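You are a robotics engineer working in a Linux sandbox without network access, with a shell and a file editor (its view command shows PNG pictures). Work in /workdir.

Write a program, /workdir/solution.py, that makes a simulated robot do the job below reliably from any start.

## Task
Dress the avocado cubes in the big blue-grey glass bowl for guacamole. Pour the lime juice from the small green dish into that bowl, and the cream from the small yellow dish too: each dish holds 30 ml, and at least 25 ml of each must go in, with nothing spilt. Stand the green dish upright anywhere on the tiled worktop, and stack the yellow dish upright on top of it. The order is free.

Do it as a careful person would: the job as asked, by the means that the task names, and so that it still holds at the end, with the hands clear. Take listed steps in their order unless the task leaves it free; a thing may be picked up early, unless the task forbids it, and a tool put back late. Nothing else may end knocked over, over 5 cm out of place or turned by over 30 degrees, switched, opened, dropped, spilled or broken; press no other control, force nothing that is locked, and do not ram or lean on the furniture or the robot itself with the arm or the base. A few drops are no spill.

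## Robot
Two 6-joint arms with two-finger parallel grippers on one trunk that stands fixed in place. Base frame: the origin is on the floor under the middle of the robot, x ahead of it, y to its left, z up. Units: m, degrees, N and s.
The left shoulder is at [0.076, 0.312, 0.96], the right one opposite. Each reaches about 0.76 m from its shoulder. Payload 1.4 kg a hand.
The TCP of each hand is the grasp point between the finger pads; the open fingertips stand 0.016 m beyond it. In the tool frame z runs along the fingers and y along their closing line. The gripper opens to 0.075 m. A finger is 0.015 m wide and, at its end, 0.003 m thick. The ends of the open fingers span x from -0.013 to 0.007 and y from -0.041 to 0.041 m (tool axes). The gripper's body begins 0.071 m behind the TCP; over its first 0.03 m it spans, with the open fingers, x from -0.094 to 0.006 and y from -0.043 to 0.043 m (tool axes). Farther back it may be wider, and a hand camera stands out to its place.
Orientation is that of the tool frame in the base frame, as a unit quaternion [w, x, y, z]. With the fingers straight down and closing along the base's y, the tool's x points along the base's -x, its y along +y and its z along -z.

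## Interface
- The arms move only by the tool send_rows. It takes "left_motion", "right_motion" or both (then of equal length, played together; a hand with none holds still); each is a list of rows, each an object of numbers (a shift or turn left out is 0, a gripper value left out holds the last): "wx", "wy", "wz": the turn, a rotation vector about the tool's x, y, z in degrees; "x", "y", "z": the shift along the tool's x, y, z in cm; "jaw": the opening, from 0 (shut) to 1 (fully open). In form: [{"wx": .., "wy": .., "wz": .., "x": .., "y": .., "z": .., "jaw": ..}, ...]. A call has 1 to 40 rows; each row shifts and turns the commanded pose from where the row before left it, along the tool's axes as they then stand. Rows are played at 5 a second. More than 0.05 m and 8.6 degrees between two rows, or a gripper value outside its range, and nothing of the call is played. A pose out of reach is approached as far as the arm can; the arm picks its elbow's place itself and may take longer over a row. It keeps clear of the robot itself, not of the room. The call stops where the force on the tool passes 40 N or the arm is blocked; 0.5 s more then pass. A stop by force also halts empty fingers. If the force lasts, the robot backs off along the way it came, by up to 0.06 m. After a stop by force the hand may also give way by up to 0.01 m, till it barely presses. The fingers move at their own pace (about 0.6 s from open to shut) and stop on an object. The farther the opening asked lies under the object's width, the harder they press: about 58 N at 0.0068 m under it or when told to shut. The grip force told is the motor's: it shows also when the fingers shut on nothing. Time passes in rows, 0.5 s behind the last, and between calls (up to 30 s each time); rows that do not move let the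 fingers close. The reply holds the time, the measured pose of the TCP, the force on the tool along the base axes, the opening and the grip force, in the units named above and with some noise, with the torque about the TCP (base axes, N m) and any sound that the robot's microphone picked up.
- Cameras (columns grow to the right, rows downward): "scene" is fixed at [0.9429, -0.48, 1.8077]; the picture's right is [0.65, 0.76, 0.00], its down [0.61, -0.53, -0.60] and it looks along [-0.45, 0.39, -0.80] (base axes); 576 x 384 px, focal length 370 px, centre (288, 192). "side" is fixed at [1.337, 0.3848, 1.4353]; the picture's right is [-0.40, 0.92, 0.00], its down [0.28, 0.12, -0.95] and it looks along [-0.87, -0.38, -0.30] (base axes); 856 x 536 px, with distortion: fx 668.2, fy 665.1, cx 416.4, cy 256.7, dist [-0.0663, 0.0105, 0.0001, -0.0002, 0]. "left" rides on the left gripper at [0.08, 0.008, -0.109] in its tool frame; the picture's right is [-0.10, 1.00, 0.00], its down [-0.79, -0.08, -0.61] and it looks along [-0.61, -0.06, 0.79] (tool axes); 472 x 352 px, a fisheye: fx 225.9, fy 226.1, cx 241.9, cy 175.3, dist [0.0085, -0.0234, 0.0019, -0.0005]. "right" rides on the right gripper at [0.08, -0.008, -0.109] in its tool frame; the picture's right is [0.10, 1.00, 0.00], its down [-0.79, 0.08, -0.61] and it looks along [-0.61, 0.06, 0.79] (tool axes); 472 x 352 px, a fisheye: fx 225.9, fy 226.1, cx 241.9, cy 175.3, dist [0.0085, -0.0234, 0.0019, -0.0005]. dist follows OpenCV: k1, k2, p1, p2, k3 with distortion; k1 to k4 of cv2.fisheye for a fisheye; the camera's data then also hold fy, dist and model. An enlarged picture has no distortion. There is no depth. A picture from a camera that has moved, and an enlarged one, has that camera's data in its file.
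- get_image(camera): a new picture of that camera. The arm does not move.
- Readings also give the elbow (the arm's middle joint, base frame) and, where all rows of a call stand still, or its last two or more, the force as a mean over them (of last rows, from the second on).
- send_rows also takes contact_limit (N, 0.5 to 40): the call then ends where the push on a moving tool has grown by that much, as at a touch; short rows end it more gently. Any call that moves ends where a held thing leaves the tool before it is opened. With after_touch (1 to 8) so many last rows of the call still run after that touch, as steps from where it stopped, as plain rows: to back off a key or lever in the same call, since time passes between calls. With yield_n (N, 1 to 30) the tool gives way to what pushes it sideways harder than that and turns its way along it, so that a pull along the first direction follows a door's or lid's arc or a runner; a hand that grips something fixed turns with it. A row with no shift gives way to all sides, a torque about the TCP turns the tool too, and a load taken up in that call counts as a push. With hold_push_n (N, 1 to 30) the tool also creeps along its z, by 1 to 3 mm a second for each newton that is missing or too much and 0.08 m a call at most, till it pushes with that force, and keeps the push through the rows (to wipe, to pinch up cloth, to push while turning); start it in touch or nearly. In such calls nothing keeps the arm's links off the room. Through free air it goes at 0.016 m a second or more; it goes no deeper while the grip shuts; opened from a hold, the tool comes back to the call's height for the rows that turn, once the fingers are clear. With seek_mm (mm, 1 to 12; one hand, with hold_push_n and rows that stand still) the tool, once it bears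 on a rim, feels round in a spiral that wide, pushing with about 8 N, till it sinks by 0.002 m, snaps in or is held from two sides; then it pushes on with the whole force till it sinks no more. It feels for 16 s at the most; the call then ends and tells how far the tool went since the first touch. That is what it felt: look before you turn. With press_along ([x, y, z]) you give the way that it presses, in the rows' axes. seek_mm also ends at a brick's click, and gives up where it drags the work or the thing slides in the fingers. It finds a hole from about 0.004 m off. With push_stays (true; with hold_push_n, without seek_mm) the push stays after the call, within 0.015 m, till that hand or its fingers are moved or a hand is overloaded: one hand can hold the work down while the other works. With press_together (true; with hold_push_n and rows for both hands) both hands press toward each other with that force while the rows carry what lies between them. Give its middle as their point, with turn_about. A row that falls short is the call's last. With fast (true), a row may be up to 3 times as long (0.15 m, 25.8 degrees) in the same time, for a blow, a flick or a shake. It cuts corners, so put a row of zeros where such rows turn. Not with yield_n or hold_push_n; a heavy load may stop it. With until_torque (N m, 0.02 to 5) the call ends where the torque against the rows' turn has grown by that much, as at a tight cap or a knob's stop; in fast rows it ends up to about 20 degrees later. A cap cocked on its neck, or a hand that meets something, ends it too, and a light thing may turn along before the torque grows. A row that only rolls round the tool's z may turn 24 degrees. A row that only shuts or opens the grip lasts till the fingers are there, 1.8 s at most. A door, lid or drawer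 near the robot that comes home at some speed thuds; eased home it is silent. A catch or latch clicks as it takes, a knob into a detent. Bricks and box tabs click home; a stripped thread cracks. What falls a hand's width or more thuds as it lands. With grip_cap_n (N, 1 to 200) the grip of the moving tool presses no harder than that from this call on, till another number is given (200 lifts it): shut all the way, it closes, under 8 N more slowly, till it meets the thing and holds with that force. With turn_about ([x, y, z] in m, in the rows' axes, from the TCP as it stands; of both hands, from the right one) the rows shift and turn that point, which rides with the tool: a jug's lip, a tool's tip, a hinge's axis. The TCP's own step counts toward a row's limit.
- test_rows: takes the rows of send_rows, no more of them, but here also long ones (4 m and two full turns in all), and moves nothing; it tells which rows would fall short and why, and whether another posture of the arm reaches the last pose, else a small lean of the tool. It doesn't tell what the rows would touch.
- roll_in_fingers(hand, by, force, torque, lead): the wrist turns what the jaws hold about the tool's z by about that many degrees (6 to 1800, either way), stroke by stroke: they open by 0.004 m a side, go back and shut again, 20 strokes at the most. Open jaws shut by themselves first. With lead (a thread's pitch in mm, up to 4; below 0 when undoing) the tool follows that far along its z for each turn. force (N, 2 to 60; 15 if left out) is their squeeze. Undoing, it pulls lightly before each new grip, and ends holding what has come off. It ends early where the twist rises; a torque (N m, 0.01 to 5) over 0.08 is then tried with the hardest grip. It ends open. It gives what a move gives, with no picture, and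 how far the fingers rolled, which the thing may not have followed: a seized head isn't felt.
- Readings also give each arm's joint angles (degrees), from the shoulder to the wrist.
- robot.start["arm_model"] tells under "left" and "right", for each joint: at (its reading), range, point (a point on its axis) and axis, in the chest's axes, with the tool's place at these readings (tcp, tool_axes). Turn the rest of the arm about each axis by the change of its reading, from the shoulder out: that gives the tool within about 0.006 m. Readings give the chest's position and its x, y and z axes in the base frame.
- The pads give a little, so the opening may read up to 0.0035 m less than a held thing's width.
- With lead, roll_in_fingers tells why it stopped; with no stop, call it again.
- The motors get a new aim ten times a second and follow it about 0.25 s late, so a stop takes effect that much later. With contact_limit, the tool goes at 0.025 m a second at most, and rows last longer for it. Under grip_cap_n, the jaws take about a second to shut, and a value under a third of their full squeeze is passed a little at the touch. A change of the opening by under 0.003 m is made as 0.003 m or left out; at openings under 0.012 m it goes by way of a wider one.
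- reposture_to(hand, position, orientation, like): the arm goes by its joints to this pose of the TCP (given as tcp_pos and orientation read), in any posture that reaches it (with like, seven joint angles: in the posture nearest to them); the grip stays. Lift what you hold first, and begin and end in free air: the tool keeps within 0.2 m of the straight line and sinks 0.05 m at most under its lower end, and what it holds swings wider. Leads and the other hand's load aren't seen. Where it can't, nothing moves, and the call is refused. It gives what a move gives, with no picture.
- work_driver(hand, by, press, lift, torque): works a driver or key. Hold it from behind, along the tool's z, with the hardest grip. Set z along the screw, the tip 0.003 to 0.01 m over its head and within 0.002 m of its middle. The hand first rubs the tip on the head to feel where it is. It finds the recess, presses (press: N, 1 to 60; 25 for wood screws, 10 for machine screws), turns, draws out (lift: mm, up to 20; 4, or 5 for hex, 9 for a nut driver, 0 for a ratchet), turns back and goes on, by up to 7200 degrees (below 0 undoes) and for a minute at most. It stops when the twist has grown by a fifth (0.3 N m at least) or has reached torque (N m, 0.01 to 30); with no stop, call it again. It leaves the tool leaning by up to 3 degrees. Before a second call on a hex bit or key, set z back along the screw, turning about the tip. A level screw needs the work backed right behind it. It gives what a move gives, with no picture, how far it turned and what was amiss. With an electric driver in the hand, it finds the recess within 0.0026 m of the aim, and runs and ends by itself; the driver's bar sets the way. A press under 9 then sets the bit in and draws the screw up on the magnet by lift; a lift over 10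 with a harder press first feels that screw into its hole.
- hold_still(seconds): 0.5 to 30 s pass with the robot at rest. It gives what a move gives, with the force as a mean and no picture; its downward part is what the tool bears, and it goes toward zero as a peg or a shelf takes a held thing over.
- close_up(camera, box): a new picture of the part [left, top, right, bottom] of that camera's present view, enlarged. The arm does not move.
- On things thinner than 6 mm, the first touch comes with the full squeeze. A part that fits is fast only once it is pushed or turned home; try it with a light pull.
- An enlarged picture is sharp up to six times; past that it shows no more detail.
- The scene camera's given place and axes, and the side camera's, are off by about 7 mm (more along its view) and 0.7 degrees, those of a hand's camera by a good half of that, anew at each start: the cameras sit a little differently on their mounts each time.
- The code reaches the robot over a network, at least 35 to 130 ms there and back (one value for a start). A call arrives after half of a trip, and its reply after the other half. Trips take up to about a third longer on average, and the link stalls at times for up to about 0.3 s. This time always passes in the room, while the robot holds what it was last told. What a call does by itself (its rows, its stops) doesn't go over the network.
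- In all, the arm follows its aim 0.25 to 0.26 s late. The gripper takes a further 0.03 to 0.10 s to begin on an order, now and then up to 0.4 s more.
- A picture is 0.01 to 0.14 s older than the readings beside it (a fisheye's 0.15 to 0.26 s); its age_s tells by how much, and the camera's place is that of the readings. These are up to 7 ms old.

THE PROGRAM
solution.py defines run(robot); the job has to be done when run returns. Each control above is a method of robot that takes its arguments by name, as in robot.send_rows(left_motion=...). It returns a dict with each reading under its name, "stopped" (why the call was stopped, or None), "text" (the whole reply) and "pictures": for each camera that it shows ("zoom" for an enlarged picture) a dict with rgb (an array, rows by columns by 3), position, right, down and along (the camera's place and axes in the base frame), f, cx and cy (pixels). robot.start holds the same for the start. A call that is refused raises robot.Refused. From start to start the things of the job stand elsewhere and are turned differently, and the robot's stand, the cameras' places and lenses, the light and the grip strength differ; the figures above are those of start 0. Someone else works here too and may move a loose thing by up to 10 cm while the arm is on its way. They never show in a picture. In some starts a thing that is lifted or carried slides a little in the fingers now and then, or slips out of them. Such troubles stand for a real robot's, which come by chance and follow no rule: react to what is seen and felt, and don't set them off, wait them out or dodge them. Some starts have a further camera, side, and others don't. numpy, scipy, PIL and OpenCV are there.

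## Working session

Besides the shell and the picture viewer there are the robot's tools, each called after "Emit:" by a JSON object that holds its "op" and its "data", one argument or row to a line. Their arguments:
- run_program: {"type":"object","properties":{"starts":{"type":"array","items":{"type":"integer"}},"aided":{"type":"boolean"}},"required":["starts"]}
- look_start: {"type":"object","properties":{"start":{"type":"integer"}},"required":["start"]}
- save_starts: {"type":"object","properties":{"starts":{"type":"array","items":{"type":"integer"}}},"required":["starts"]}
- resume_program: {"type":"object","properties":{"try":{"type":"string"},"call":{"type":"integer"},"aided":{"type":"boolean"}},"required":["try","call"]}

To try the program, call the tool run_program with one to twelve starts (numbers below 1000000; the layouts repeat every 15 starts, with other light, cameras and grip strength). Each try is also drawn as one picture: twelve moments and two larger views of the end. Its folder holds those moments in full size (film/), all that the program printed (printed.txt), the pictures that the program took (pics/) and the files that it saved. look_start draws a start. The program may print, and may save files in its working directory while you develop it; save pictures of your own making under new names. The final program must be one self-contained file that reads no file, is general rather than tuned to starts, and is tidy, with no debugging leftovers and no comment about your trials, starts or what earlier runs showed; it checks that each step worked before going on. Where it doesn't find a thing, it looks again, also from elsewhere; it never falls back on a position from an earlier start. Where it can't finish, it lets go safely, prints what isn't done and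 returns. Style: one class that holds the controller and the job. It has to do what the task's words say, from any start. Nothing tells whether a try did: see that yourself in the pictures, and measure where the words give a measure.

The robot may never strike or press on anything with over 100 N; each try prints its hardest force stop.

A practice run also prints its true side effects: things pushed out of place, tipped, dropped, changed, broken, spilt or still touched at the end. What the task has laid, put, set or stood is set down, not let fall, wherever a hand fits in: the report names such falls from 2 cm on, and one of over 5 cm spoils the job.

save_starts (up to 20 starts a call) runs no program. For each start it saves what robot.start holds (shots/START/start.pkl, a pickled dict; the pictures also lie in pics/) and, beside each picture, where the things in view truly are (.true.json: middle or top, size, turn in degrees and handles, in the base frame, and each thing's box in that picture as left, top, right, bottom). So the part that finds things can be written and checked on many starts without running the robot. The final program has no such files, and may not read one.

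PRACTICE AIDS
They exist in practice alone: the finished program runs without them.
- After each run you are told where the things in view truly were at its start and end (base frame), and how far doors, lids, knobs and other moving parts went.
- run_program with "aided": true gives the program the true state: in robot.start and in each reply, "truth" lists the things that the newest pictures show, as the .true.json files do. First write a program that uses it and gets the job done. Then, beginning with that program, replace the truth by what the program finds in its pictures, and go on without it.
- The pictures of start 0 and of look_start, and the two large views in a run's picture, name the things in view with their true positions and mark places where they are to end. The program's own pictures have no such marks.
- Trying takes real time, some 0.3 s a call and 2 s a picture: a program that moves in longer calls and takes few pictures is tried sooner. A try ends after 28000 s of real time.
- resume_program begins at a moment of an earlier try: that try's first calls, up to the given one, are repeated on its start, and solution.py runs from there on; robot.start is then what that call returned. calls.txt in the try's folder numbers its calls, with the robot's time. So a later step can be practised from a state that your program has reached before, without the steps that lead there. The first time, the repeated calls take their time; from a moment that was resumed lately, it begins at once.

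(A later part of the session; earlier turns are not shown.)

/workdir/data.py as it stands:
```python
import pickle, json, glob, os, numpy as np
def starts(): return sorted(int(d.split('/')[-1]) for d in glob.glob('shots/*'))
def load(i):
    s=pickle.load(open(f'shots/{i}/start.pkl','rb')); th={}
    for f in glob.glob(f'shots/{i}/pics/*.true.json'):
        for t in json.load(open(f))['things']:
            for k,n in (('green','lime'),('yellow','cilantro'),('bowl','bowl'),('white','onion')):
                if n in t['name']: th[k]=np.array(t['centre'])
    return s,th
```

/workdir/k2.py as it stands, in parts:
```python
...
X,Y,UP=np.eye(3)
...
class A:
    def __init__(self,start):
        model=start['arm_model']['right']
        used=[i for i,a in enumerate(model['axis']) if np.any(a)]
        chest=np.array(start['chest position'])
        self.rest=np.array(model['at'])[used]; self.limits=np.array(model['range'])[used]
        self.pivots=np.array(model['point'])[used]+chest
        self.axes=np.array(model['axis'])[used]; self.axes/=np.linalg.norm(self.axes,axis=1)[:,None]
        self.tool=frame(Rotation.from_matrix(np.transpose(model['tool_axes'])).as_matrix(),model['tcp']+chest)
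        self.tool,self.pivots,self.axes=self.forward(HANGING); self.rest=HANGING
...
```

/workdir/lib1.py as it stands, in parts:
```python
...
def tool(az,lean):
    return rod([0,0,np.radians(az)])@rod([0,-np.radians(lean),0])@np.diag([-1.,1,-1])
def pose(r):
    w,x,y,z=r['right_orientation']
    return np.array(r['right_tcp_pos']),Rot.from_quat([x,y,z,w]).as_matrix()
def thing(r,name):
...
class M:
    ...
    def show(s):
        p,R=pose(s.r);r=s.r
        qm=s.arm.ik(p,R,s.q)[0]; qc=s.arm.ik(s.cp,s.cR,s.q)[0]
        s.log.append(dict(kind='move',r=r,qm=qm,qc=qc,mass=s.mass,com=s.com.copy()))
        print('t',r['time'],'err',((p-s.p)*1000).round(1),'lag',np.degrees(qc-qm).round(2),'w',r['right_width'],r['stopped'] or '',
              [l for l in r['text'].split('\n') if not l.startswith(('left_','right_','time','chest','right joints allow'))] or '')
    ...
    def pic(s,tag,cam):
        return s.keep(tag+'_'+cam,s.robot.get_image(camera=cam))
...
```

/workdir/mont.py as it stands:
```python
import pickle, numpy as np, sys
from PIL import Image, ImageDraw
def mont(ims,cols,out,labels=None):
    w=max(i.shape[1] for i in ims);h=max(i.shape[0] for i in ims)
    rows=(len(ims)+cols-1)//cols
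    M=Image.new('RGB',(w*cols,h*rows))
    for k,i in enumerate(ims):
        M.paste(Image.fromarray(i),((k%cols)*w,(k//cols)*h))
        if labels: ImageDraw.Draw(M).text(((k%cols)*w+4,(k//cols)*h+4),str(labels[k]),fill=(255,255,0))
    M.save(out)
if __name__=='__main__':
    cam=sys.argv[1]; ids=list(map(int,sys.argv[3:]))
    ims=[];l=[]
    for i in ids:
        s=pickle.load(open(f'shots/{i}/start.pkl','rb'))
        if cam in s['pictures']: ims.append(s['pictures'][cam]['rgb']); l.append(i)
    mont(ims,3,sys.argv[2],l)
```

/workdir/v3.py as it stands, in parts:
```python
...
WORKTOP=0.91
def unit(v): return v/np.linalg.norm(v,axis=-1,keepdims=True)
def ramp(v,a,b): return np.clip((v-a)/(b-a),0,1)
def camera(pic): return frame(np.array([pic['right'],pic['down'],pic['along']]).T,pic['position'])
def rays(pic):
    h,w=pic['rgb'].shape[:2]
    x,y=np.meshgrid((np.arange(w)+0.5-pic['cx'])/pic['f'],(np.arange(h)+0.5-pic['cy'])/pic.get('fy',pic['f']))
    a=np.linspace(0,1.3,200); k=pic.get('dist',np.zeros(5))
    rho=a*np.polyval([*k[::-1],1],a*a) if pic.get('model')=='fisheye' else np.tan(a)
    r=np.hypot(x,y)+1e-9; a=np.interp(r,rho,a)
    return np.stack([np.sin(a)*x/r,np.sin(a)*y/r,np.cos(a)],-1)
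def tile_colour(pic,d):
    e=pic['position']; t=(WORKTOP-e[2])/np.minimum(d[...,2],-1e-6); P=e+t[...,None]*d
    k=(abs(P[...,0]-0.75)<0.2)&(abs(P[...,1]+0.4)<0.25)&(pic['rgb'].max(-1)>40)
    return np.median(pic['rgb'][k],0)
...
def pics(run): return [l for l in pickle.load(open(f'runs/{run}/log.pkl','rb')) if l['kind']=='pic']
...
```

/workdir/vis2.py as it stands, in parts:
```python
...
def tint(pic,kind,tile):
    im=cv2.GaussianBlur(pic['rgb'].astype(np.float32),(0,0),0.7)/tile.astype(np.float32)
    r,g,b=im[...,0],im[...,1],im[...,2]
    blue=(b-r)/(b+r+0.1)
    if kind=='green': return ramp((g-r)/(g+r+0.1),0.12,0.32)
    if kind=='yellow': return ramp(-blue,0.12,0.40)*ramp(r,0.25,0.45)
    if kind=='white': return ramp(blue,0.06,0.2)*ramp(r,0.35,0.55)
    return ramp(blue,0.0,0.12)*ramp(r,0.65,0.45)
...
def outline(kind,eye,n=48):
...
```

View /workdir/view/a.png

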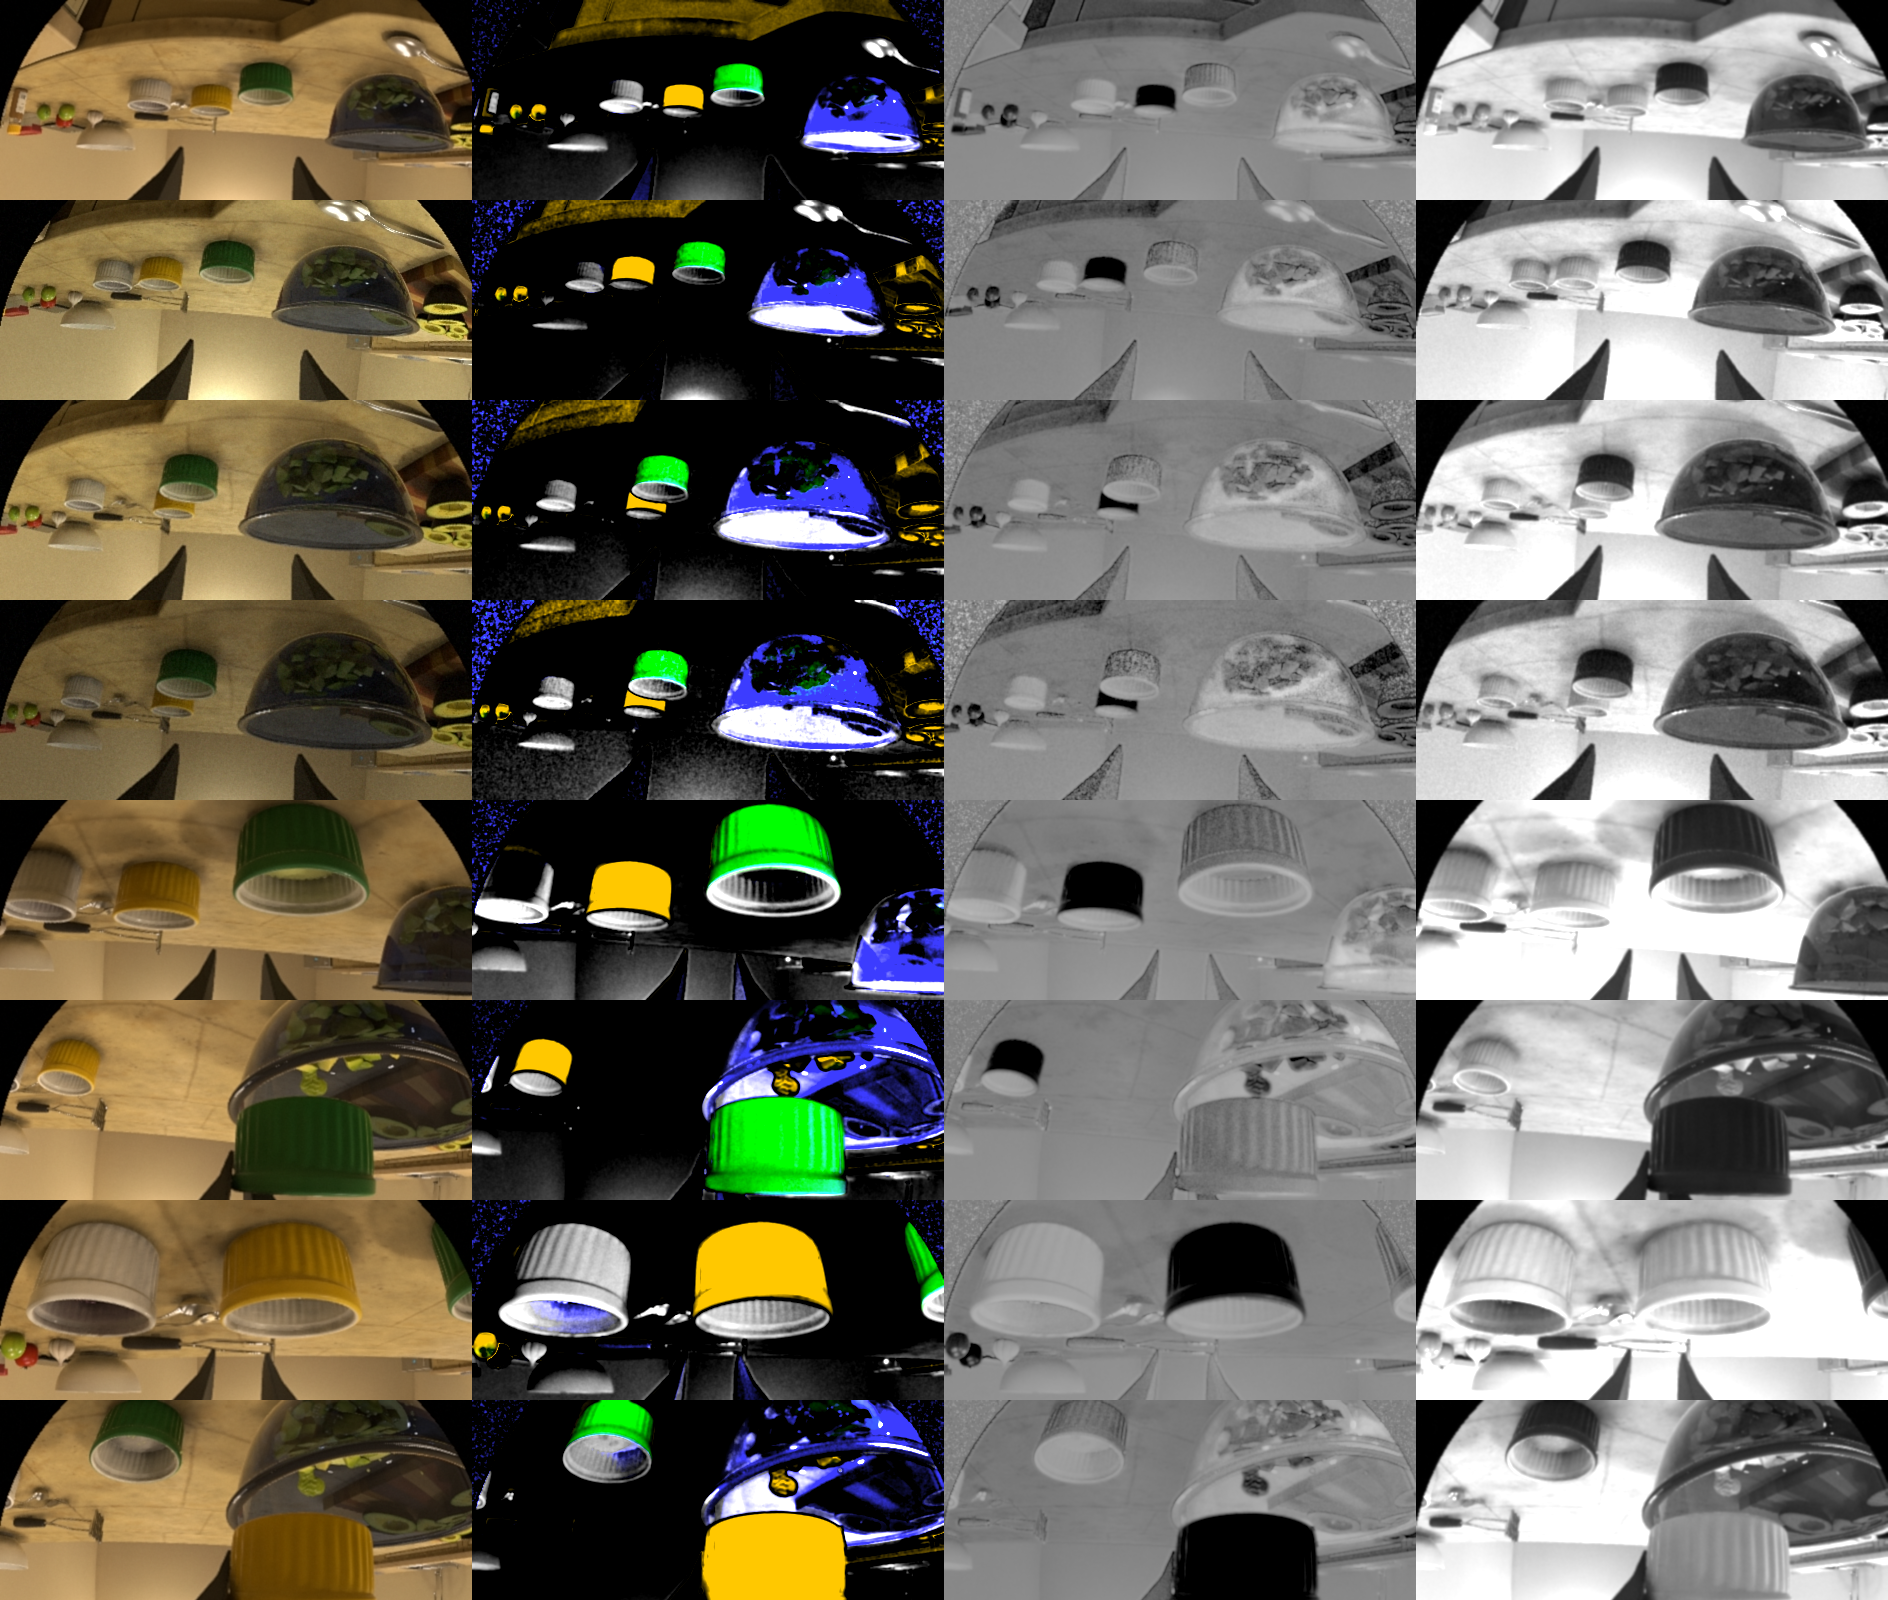

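```bash
cd /workdir && cat > v4.py <<'EOF'
from v3 import *
from data import load
import time
# radius, bottom, top about the middle
DISH=np.array([(0.0405,-0.023,-0.02),(0.0425,-0.021,0.014),(0.0447,0.0145,0.021)])
zs=np.linspace(0,0.1,11)
BOWL=np.array([(np.interp(z+0.005,[0,0.005,0.015,0.035,0.06,0.085,0.1],[0.045,0.06,0.076,0.095,0.107,0.113,0.115]),z-0.054,z-0.044) for z in zs[:-1]]+[(0.1205,0.046,0.053)])
SHAPES=dict(green=DISH,yellow=DISH,white=DISH,bowl=BOWL)
def cover(shape,offset,axis,rays,blur,wall=False):
    rise=rays@axis; flat=np.sqrt(1-rise**2)+1e-6
    ahead=(rays@offset-rise*(offset@axis))/flat**2
    miss=abs(rays@np.cross(offset,axis))/flat
    z=(ahead*rise-offset@axis)*flat
    chord=lambda r:np.sqrt(np.maximum(r*r-miss*miss,0))
    depth=-1
    for r,low,high in shape:
        s=chord(r)*abs(rise)
        depth=np.maximum(depth,np.minimum(r-miss,s+np.minimum(z-low*flat,high*flat-z)))
    if wall: depth=np.minimum(depth,0.0227*flat-z+chord(0.0425)*rise)
    return 0.5+0.5*np.tanh(depth/(blur*np.maximum(ahead,1e-3)))
def tints(pic,tile):
    im=cv2.GaussianBlur(pic['rgb'].astype(np.float32),(0,0),0.7)/tile
    r,g,b=im[...,0],im[...,1],im[...,2]
    blue,green=(b-r)/(b+r+0.1),(g-r)/(g+r+0.1)
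    cool=ndimage.gaussian_filter(np.maximum(blue,1.5*green),0.8)
    return dict(green=ramp(green,0.08,0.22),yellow=ramp(-blue,0.15,0.45)*ramp(r,0.25,0.45)*ramp(green,-0.2,-0.12),
        white=ramp(blue,0.04,0.12)*ramp(r,0.3,0.45),bowl=ramp(cool,0.02,0.08)*ramp(r,0.85,0.65)*ramp(green,0.25,0.18))
def fit(kind,mask,seen,D,f,offset,axis,slack=0.1,shape=None):
    shape=SHAPES[kind] if shape is None else shape; wall=kind in('green','yellow')
    tilts=np.linalg.svd(axis[None])[2][1:]
    x=np.r_[offset,0,0]; reach=np.hypot(*shape[-1,::2])
    for blur in (4,1.3):
        far=np.linalg.norm(x[:3]); size=np.arcsin(min(reach/far,0.9))
        stride=max(1,round(size*f/45*(blur/1.3)**0.7))
        d,m,w=D[::stride,::stride],mask[::stride,::stride],seen[::stride,::stride]
        k=(d@x[:3]>far*np.cos(size*1.1+3*blur/f))&(w>0.5); d,m=d[k],m[k]
        if len(m)<50: return None
        model=lambda x:cover(shape,x[:3],unit(axis+x[3:]@tilts),d,blur/f,wall)
        x=least_squares(lambda x:np.r_[(model(x)-m)*stride,x[3:]/slack],x,x_scale=[0.002]*3+[0.03]*2,method='lm',max_nfev=120,xtol=1e-3,ftol=1e-4).x
    c=model(x)>0.5; m=m>0.5
    return x[:3],unit(axis+x[3:]@tilts),(c&m).sum()/max((c|m).sum(),1),c.sum()*stride**2/(size*f)**2
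def guesses(kind,mask,D):
    shape=SHAPES[kind]
    labels,n=ndimage.label(ndimage.binary_opening(mask>0.5,iterations=2))
    sizes=np.bincount(labels.ravel())[1:]
    for i in np.argsort(-sizes)[:5]:
        if sizes[i]<40: break
        d=D[labels==i+1]; a=np.arctan2(d[:,1],d[:,0]); lo,hi=np.percentile(a,[0.5,99.5])
        far=shape[:,0].max()/np.sin((hi-lo)/2+0.004)
        slope=np.median(d[:,2]/np.hypot(d[:,0],d[:,1]))
        near=far-(0.034 if kind in('green','yellow') else 0)
        yield np.array([far*np.cos((lo+hi)/2),far*np.sin((lo+hi)/2),near*slope])
def look(pic,kinds=('green','bowl','yellow','white'),draw=False):
    D=rays(pic)@camera(pic)[:3,:3].T; tile=tile_colour(pic,D); M=tints(pic,tile); eye=pic['position']
    seen=ndimage.binary_erosion(ndimage.gaussian_filter(pic['rgb'].max(-1).astype(float),1)>0.12*tile[0],iterations=2,border_value=1)*1.
    out={}; im=cv2.resize(pic['rgb'],None,fx=2,fy=2,interpolation=cv2.INTER_CUBIC)
    for kind in kinds:
        best=None
        for g in guesses(kind,M[kind]*seen,D):
            if not -0.06<(eye+g)[2]-WORKTOP-SHAPES[kind][-1,2]<0.2 or np.linalg.norm(g)>0.75: continue
            r=fit(kind,M[kind],seen,D,pic['f'],g,UP,0.02)
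            if r and (best is None or r[2]>best[2]): best=r
        if best and best[2]>0.5:
            out[kind]=best
            s=cover(SHAPES[kind],best[0],best[1],D,1/pic['f'])
            seen=seen*(s<0.02)
            if draw:
                s=cv2.resize(cover(SHAPES[kind],best[0],best[1],D,1/pic['f'],kind in('green','yellow')),None,fx=2,fy=2)
                im[(abs(s-0.5)<0.15)]=[255,0,255]
    return out,im
def truth(l,i):
    th=load(i)[1]; th['white']=th['bowl']+[0.117,-0.439,-0.031]
    for t in l['truth'] or []:
        for k,n in (('green','lime'),('yellow','cilantro')):
            if n in t['name']: th[k]=np.array(t['centre'])
    return th
if __name__=='__main__':
    from mont import mont
    ims=[]
    for i in [0, 3, 6, 9, 13, 18, 19, 23, 26, 28, 31, 43]:
        l=pics(f'009_start{i}')[0]; th=truth(l,i); t=time.time(); out,im=look(l['pic'],draw=True); ims.append(im[:340,100:]); eye=l['pic']['position']
        print(i,'%.1fs'%(time.time()-t))
        for k,(o,a,s,v) in out.items(): print('   %6s'%k,((eye+o-th[k])*1000).round(),'range %.0f'%((np.linalg.norm(o)-np.linalg.norm(th[k]-eye))*1000),np.degrees(a[:2]).round(1),'%.2f %.2f'%(s,v))
    mont(ims,2,'view/a.png')
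EOF
python v4.py
```

```text
0 0.6s
    green [30. -6. -1.] range 27 [1.1 0.7] 0.95 1.64
     bowl [30.  8.  0.] range 26 [-1.3  1.7] 0.90 1.53
   yellow [ 29. -15.   5.] range 27 [0.2 0.8] 0.95 1.69
    white [-252.  170.  180.] range -302 [4.8 4. ] 0.87 2.19
3 0.5s
    green [ 18.  -4. -29.] range 28 [ 2.1 -0.4] 0.93 1.60
     bowl [ 39.  12. -28.] range 47 [ 1.2 -1.3] 0.91 1.64
   yellow [  2.  -9. -27.] range 13 [0.7 0.3] 0.96 1.68
    white [-191.  262.  190.] range -282 [5.9 1.1] 0.87 2.16
6 0.6s
    green [34.  7.  6.] range 29 [ 0.8 -0.2] 0.97 1.67
     bowl [23. 15.  8.] range 24 [-3.8 -0.8] 0.90 1.56
   yellow [49.  8. 10.] range 45 [0.2 0.2] 0.63 1.05
    white [-344.  161.  197.] range -379 [3.8 6.3] 0.79 1.66
9 0.5s
    green [ 26.  -4. -22.] range 32 [ 1.2 -0.4] 0.95 1.63
     bowl [ 21.  10. -13.] range 26 [ 0.4 -0.4] 0.92 1.62
   yellow [ 11.  -8. -16.] range 17 [0.6 0.3] 0.95 1.69
    white [-225.  268.  184.] range -316 [4.1 1.6] 0.87 2.13
13 0.7s
    green [36. -3.  8.] range 30 [ 1.  -0.7] 0.95 1.67
     bowl [32.  9. 12.] range 27 [-2.9 -0.3] 0.89 1.58
   yellow [ 444. -156.  -83.] range 475 [ 0. -0.] 0.62 1.38
    white [ 36. -11.  22.] range 28 [-2.6  1.9] 0.87 2.41
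18 0.5s
    green [ 22. -12. -22.] range 30 [ 1.8 -0.2] 0.94 1.63
     bowl [ 47.   2. -22.] range 47 [ 1.8 -0.6] 0.90 1.55
   yellow [  9. -16. -21.] range 20 [0.7 0.4] 0.97 1.68
    white [-214.  262.  182.] range -306 [5.  0.5] 0.88 2.15
19 0.7s
    green [13. 11. -4.] range 16 [0.9 0.8] 0.96 1.66
     bowl [-0. 16. -3.] range 12 [-1.1  1.2] 0.92 1.48
   yellow [17.  7. -0.] range 16 [0.3 0.8] 0.96 1.68
    white [-354.  262.  171.] range -297 [-0.5 -1.2] 0.84 1.11
23 0.8s
    green [26. -4.  2.] range 22 [1. 0.] 0.96 1.66
     bowl [33.  8.  8.] range 27 [-1.7 -0.4] 0.91 1.53
   yellow [ 21. -18.   5.] range 20 [ 0.  -0.1] 0.97 1.69
    white [-258.  170.  175.] range -309 [3.4 1. ] 0.86 2.19
26 0.6s
    green [26.  3. 13.] range 20 [ 1.  -1.3] 0.96 1.67
     bowl [24. 11. 23.] range 19 [-2.8 -2.7] 0.93 1.52
   yellow [26. -2. 11.] range 22 [ 0. -1.] 0.96 1.68
    white [-250.  168.  181.] range -298 [ 6.8 -0.2] 0.84 2.24
28 0.5s
    green [23. -6.  8.] range 18 [ 1.  -0.8] 0.96 1.66
     bowl [17.  3.  9.] range 12 [-3.  -0.3] 0.91 1.64
   yellow [ 41. -13.  10.] range 38 [0.1 0.4] 0.65 1.40
    white [15. -5. 23.] range 8 [-2.4  1.8] 0.90 2.38
31 0.5s
    green [ 35.   2. -12.] range 37 [ 1.4 -0.3] 0.94 1.65
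     bowl [30. 15. -3.] range 33 [-0.6  0. ] 0.93 1.54
   yellow [14. -7. -4.] range 15 [0.6 0.1] 0.96 1.63
    white [-244.  170.  179.] range -294 [4.7 2.1] 0.85 2.16
43 0.5s
    green [20. -3. 10.] range 15 [ 0.9 -1.2] 0.94 1.67
     bowl [18.  7. 12.] range 14 [-3.5 -1.2] 0.85 1.56
   yellow [33. -7. 13.] range 29 [-0.1 -0.1] 0.64 1.40
    white [14. -1. 23.] range 5 [-2.6  1.7] 0.89 2.37
```

View /workdir/view/a.png

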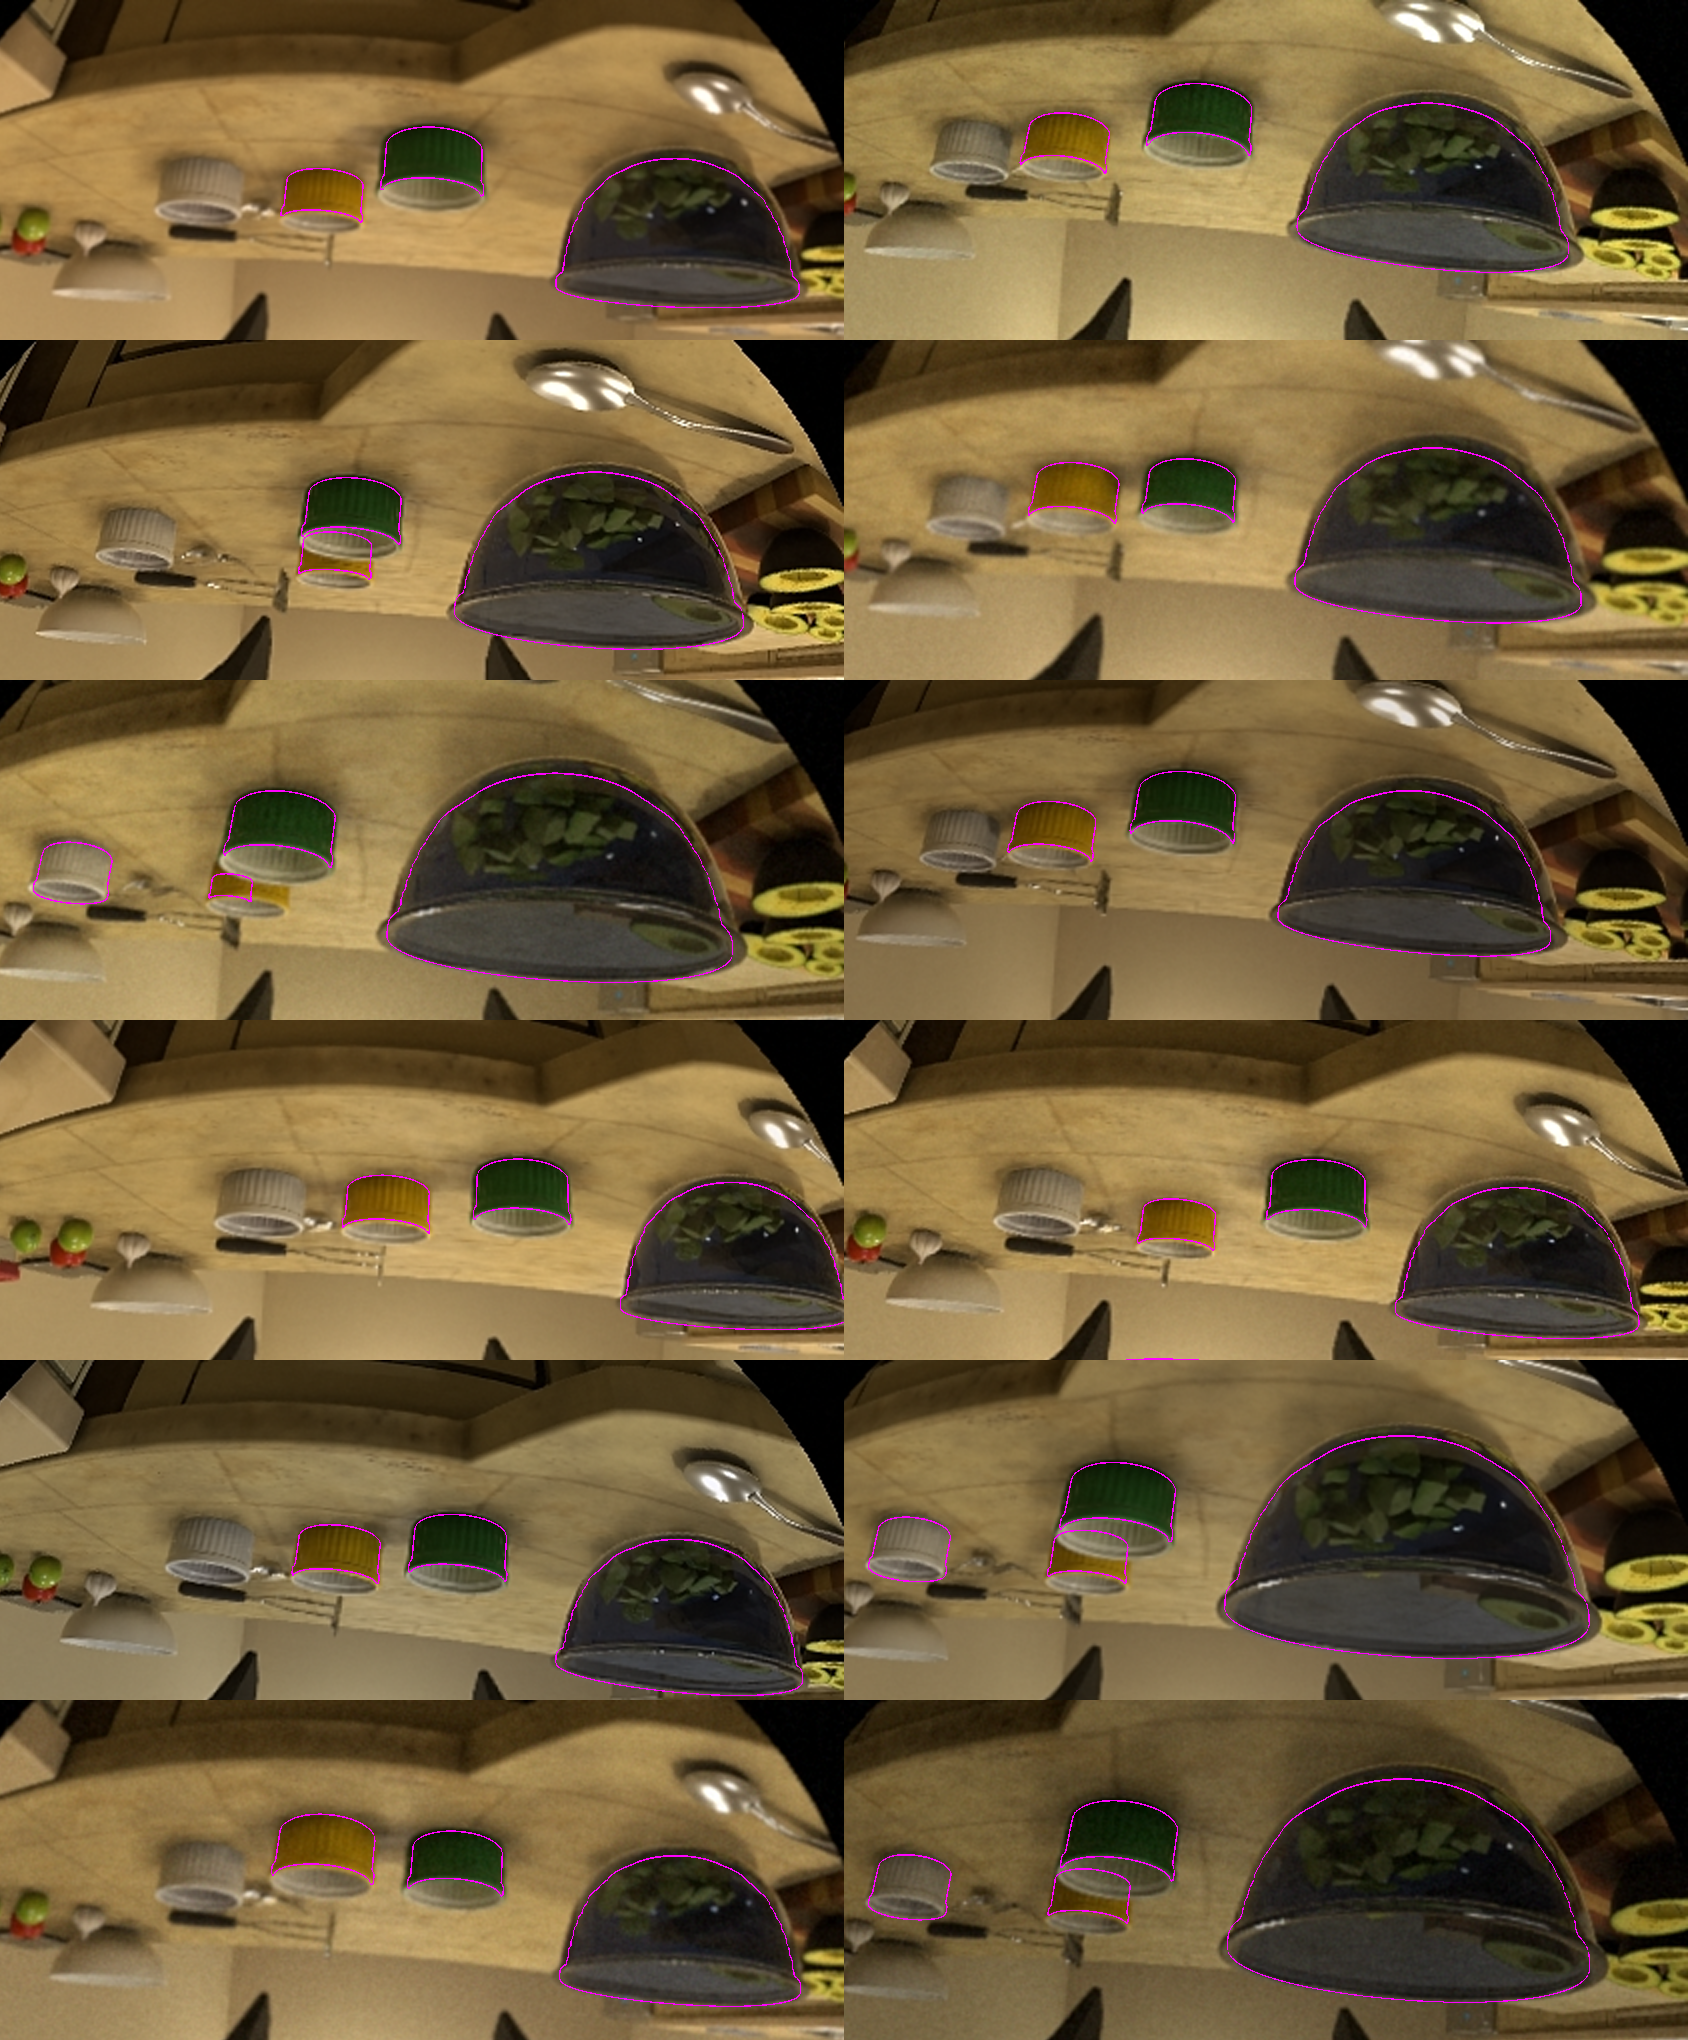

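```bash
cd /workdir && cat > sol.py <<'EOF'
"""Pour the lime juice and the cream into the glass bowl, then stack the two dishes.

The right hand does it all. It pinches a dish by its side wall, leaning forward to reach it,
and its camera guides every step. Poses are 4 x 4 matrices; units are m and degrees.
"""
import numpy as np
from scipy import ndimage
from scipy.optimize import least_squares
from scipy.spatial.transform import Rotation

inv, norm = np.linalg.inv, np.linalg.norm
X, Y, UP = np.eye(3)

WORKTOP = 0.91
DISH_HEIGHT, DISH_RADIUS = 0.046, 0.0447
BOWL_HEIGHT, BOWL_RADIUS = 0.108, 0.1205
# A vessel's outline is a pile of discs about its middle: radius, bottom, top.
DISH = np.array([(0.0405, -0.023, -0.02), (0.0425, -0.021, 0.014), (DISH_RADIUS, 0.0145, 0.021)])
BOWL = np.array([(r, z, z + 0.01) for r, z in zip(
    (0.06, 0.076, 0.086, 0.095, 0.1, 0.105, 0.108, 0.111, 0.113, 0.115),
    np.arange(-0.054, 0.04, 0.01))] + [(BOWL_RADIUS, 0.046, 0.053)])
# Outline, height, and by how many pixels the colour falls short of the outline.
VESSELS = {"green": (DISH, DISH_HEIGHT, 1.1), "bowl": (BOWL, BOWL_HEIGHT, 3.0),
           "yellow": (DISH, DISH_HEIGHT, 0.7), "white": (DISH, DISH_HEIGHT, 0.5)}
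COLOURED = ("green", "yellow")

# Balls that fill the hand with its jaws ajar and its camera: x, y, z, radius in the tool frame.
HAND = np.array([(x, side * y, z, r) for side in (-1, 1) for x, y, z, r in (
    (0.002, 0.017, 0.013, 0.004), (-0.001, 0.017, -0.002, 0.007), (-0.002, 0.02, -0.02, 0.01),
    (-0.005, 0.026, -0.045, 0.013), (-0.007, 0.032, -0.075, 0.016), (-0.045, 0.032, -0.075, 0.016),
    (-0.08, 0.032, -0.075, 0.016))] + [(-0.044, 0, -0.12, 0.035), (-0.044, 0, -0.17, 0.045),
                                       (0.045, -0.004, -0.11, 0.01), (0.08, -0.008, -0.109, 0.015)])
FINGERTIPS = np.array([(0.007, -0.039, 0.016), (0.007, 0.039, 0.016)])
AJAR = 0.44
HANGING = np.array([0.0, 30, 90, 60, 90, 0])        # joint angles with the tool straight down
STIFFNESS = np.array([1.4, 1.4, 1.4, 0.17, 0.17, 0.17])     # N m a degree
FULL_WEIGHT, EMPTY_WEIGHT = 1.9, 1.6                # N

LOOKOUTS = ((0.37, -0.3, 1.14, 0, 50), (0.36, -0.48, 1.13, 20, 48), (0.38, -0.14, 1.16, -15, 45),
            (0.42, -0.3, 1.2, 0, 32), (0.36, -0.3, 1.16, 35, 45))   # x, y, z, heading, lean
APPROACH = ((0.035, 0.06), (0.012, 0.03), (0.0, 0.0))   # how far behind and above the grasp
POUR_ANGLE = 110
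TRIES = 6


class Setback(Exception):
    """A step did not work."""


def unit(v):
    return v / norm(v, axis=-1, keepdims=True)


def ramp(v, zero, one):
    return np.clip((v - zero) / (one - zero), 0, 1)


def grid(*values):
    """Every combination of the values, one to a row."""
    return np.stack(np.meshgrid(*values, indexing="ij"), -1).reshape(-1, len(values))


def turn(axis, degrees=1.0):
    vector = np.radians(degrees)[..., None] * np.asarray(axis, float)
    return Rotation.from_rotvec(vector.reshape(-1, 3)).as_matrix().reshape(vector.shape + (3,))


def turn_vector(pose):
    return np.degrees(Rotation.from_matrix(pose[:3, :3]).as_rotvec())


def frame(axes, origin):
    pose = np.zeros(np.broadcast_shapes(np.shape(axes)[:-2], np.shape(origin)[:-1]) + (4, 4))
    pose[..., :3, :3], pose[..., :3, 3], pose[..., 3, 3] = axes, origin, 1
    return pose


def carry(poses, points):
    """Points of a frame, as seen from outside it."""
    return points @ np.swapaxes(poses[..., :3, :3], -1, -2) + poses[..., None, :3, 3]


def leaning(lean):
    return turn(Y, -np.asarray(lean)) @ np.diag([-1.0, 1, -1])


def between(start, end, step, angle):
    """Poses on the straight way from start to end, at most step and angle apart."""
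    shift, twist = (end - start)[:3, 3], turn_vector(inv(start) @ end)
    count = int(max(norm(shift) / step, norm(twist) / angle)) + 1
    share = np.arange(1, count + 1) / count
    return frame(start[:3, :3] @ turn(twist, share), start[:3, 3] + share[:, None] * shift)


def cover(shape, offset, axis, rays, blur, inset=0.0, wall_only=False):
    """How far each ray meets a vessel at this offset from the eye, from 0 to 1."""
    rise = rays @ axis
    flat = np.sqrt(1 - rise ** 2) + 1e-6
    ahead = (rays @ offset - rise * (offset @ axis)) / flat ** 2
    miss = np.abs(rays @ np.cross(offset, axis)) / flat
    level = (ahead * rise - offset @ axis) * flat

    def climb(radius):
        return np.sqrt(np.maximum(radius ** 2 - miss ** 2, 0)) * rise

    depth = np.max([np.minimum(r - miss, np.abs(climb(r)) + np.minimum(level - low * flat, high * flat - level))
                    for r, low, high in shape], 0)
    if wall_only:
        depth = np.minimum(depth, 0.0227 * flat - level + climb(0.0425))
    return 0.5 + 0.5 * np.tanh((depth / np.maximum(ahead, 1e-3) - inset) / blur)


class Cook:
    def __init__(self, robot):
        self.robot = robot
        self.reply = robot.start
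        self.load_arm_model(robot.start)
        self.load_camera_model(robot.start["pictures"]["right"])
        self.goal = self.aim = self.reading()   # where the hand should read, and what is commanded
        self.trim = np.zeros(6)                 # joint offsets that make up for friction
        self.misread = np.eye(4)                # the true tool frame in the one that is read
        self.places = {}                        # the middle of each vessel that stands
        self.spots = np.zeros((0, 3))           # where a dish could stand on bare tiles
        self.held = None
        self.hold = np.eye(4)                   # the held dish in the tool frame
        self.weight = 0.0
        self.poured = set()

    # ---------------------------------------------------------------- the job

    def run(self):
        try:
            self.persist(self.get_ready)
            self.persist(self.serve, "green")
            self.persist(self.serve, "yellow")
            print("Done: both dishes are poured, and the yellow one stands on the green one.")
        except Setback:
            self.give_up()

    def persist(self, step, *args):
        for _ in range(TRIES):
            try:
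                return step(*args)
            except Setback as trouble:
                print("Setback:", trouble)
                self.recover()
        raise Setback

    def get_ready(self):
        pose = self.wanted()
        self.line(frame(pose[:3, :3], np.maximum(pose[:3, 3], [-1, -1, WORKTOP + 0.1])), step=0.025)
        self.line(self.lookout(0), step=0.03, jaw=1.0)
        self.calibrate_camera()

    def serve(self, kind):
        """Empty a dish into the bowl and stand it where it belongs."""
        if not self.held:
            self.survey(kind, "bowl", "green")
            if self.finished(kind):
                return
            self.pick(kind)
        if kind not in self.poured:
            self.pour()
        if kind == "green":
            self.stand_on_worktop()
        else:
            self.stack()
        self.survey(kind, "green")
        if not self.finished(kind):
            raise Setback(f"the {kind} dish does not stand where it should")

    def finished(self, kind):
        if kind == "green" or kind not in self.poured:
            return kind in self.poured
        gap = self.places["yellow"] - self.places["green"]
        return gap[2] > DISH_HEIGHT / 2 and norm(gap[:2]) < 0.012

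    def pick(self, kind):
        for _ in range(4):
            side, heading, lean, cost = self.plan_grasp(kind, self.places)
            if cost > 100:
                raise Setback(f"there is no way to take hold of the {kind} dish")
            place = self.places[kind]
            self.travel(self.grasp_pose(place, side, heading, lean, *APPROACH[0]), jaw=AJAR)
            self.settle(0.005)
            self.expect(kind)
            if norm(self.places[kind] - place) < 0.012:
                break
        side, heading, lean, _ = self.plan_grasp(kind, self.places, near=(side, heading))
        for back, up in APPROACH[1:]:
            self.home_in(kind, lambda place: self.grasp_pose(place, side, heading, lean, back, up))
        self.hold = inv(self.where()) @ frame(turn(UP, heading), self.places[kind])
        self.grip(0.0)
        self.held = kind
        self.check_hold()
        del self.places[kind]
        self.weight = EMPTY_WEIGHT if kind in self.poured else FULL_WEIGHT
        self.rise(0.02, 0.06)
        self.look()

    def home_in(self, kind, target):
        """Bring the hand to target(place), looking anew at the vessel after each move."""
        for _ in range(4):
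            place = self.places[kind]
            self.line(target(place), step=0.008)
            self.settle(0.003)
            self.expect(kind)
            if norm(self.places[kind] - place) > 0.02:
                raise Setback(f"the {kind} dish has moved")
            miss = norm((target(self.places[kind]) - self.where())[:3, 3])
            if miss < 0.004:
                return
        if miss > 0.008:
            raise Setback(f"the hand does not come to its place at the {kind} dish")

    def pour(self):
        self.survey("bowl")
        for _ in range(4):
            place = self.places["bowl"]
            self.travel(self.plan_pour()[0])
            self.expect("bowl")
            if norm(self.places["bowl"] - place) < 0.025:
                break
        else:
            raise Setback("the bowl is not under the dish")
        way = self.plan_pour()
        self.line(way[0])
        self.settle(0.006)
        try:
            self.follow(way)
            self.settle(0.006)
            self.robot.hold_still(seconds=5)
            self.look(others=False)
            if (self.where() @ self.hold)[2, 2] < np.cos(np.radians(96)):
                self.poured.add(self.held)
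                self.weight = EMPTY_WEIGHT
        finally:
            if self.held:
                reached = np.argmin(norm(way - self.where(), axis=(1, 2)))
                self.follow(way[reached::-1])
        if self.held not in self.poured:
            raise Setback("the dish was not tipped far enough to empty it")

    def stand_on_worktop(self):
        self.survey()
        for _ in range(4):
            spot, heading = self.plan_spot()
            self.travel(self.holding(spot + 0.06 * UP, heading))
            self.look()
            if self.plan_heading(spot)[1] < 30:
                break
        else:
            raise Setback("there is no room for the green dish")
        self.line(self.holding(spot + 0.02 * UP, heading), step=0.008)
        self.settle(0.003)
        self.look()
        self.set_down(spot, heading)

    def stack(self):
        self.survey("green")
        for _ in range(4):
            place = self.places["green"]
            heading, cost = self.plan_heading(place + DISH_HEIGHT * UP, "green")
            if cost > 100:
                raise Setback("there is no way to the top of the green dish")
            self.travel(self.holding(place + (DISH_HEIGHT + 0.035) * UP, heading))
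            self.settle(0.005)
            self.expect("green")
            if norm(self.places["green"] - place) < 0.02:
                break
        self.home_in("green", lambda place: self.holding(place + (DISH_HEIGHT + 0.01) * UP, heading))
        self.set_down(self.places["green"] + DISH_HEIGHT * UP, heading)

    def set_down(self, place, heading):
        """Lower the dish until what lies under it bears it, let go and rise."""
        pose = self.holding(place - 0.002 * UP, heading)
        self.line(pose, step=0.003)
        for self.weight in np.linspace(self.weight, 0, 4)[1:]:
            self.follow([pose])
        for _ in range(8):
            height = self.where()[2, 3]
            pose[2, 3] -= 0.004
            self.line(pose, step=0.003)
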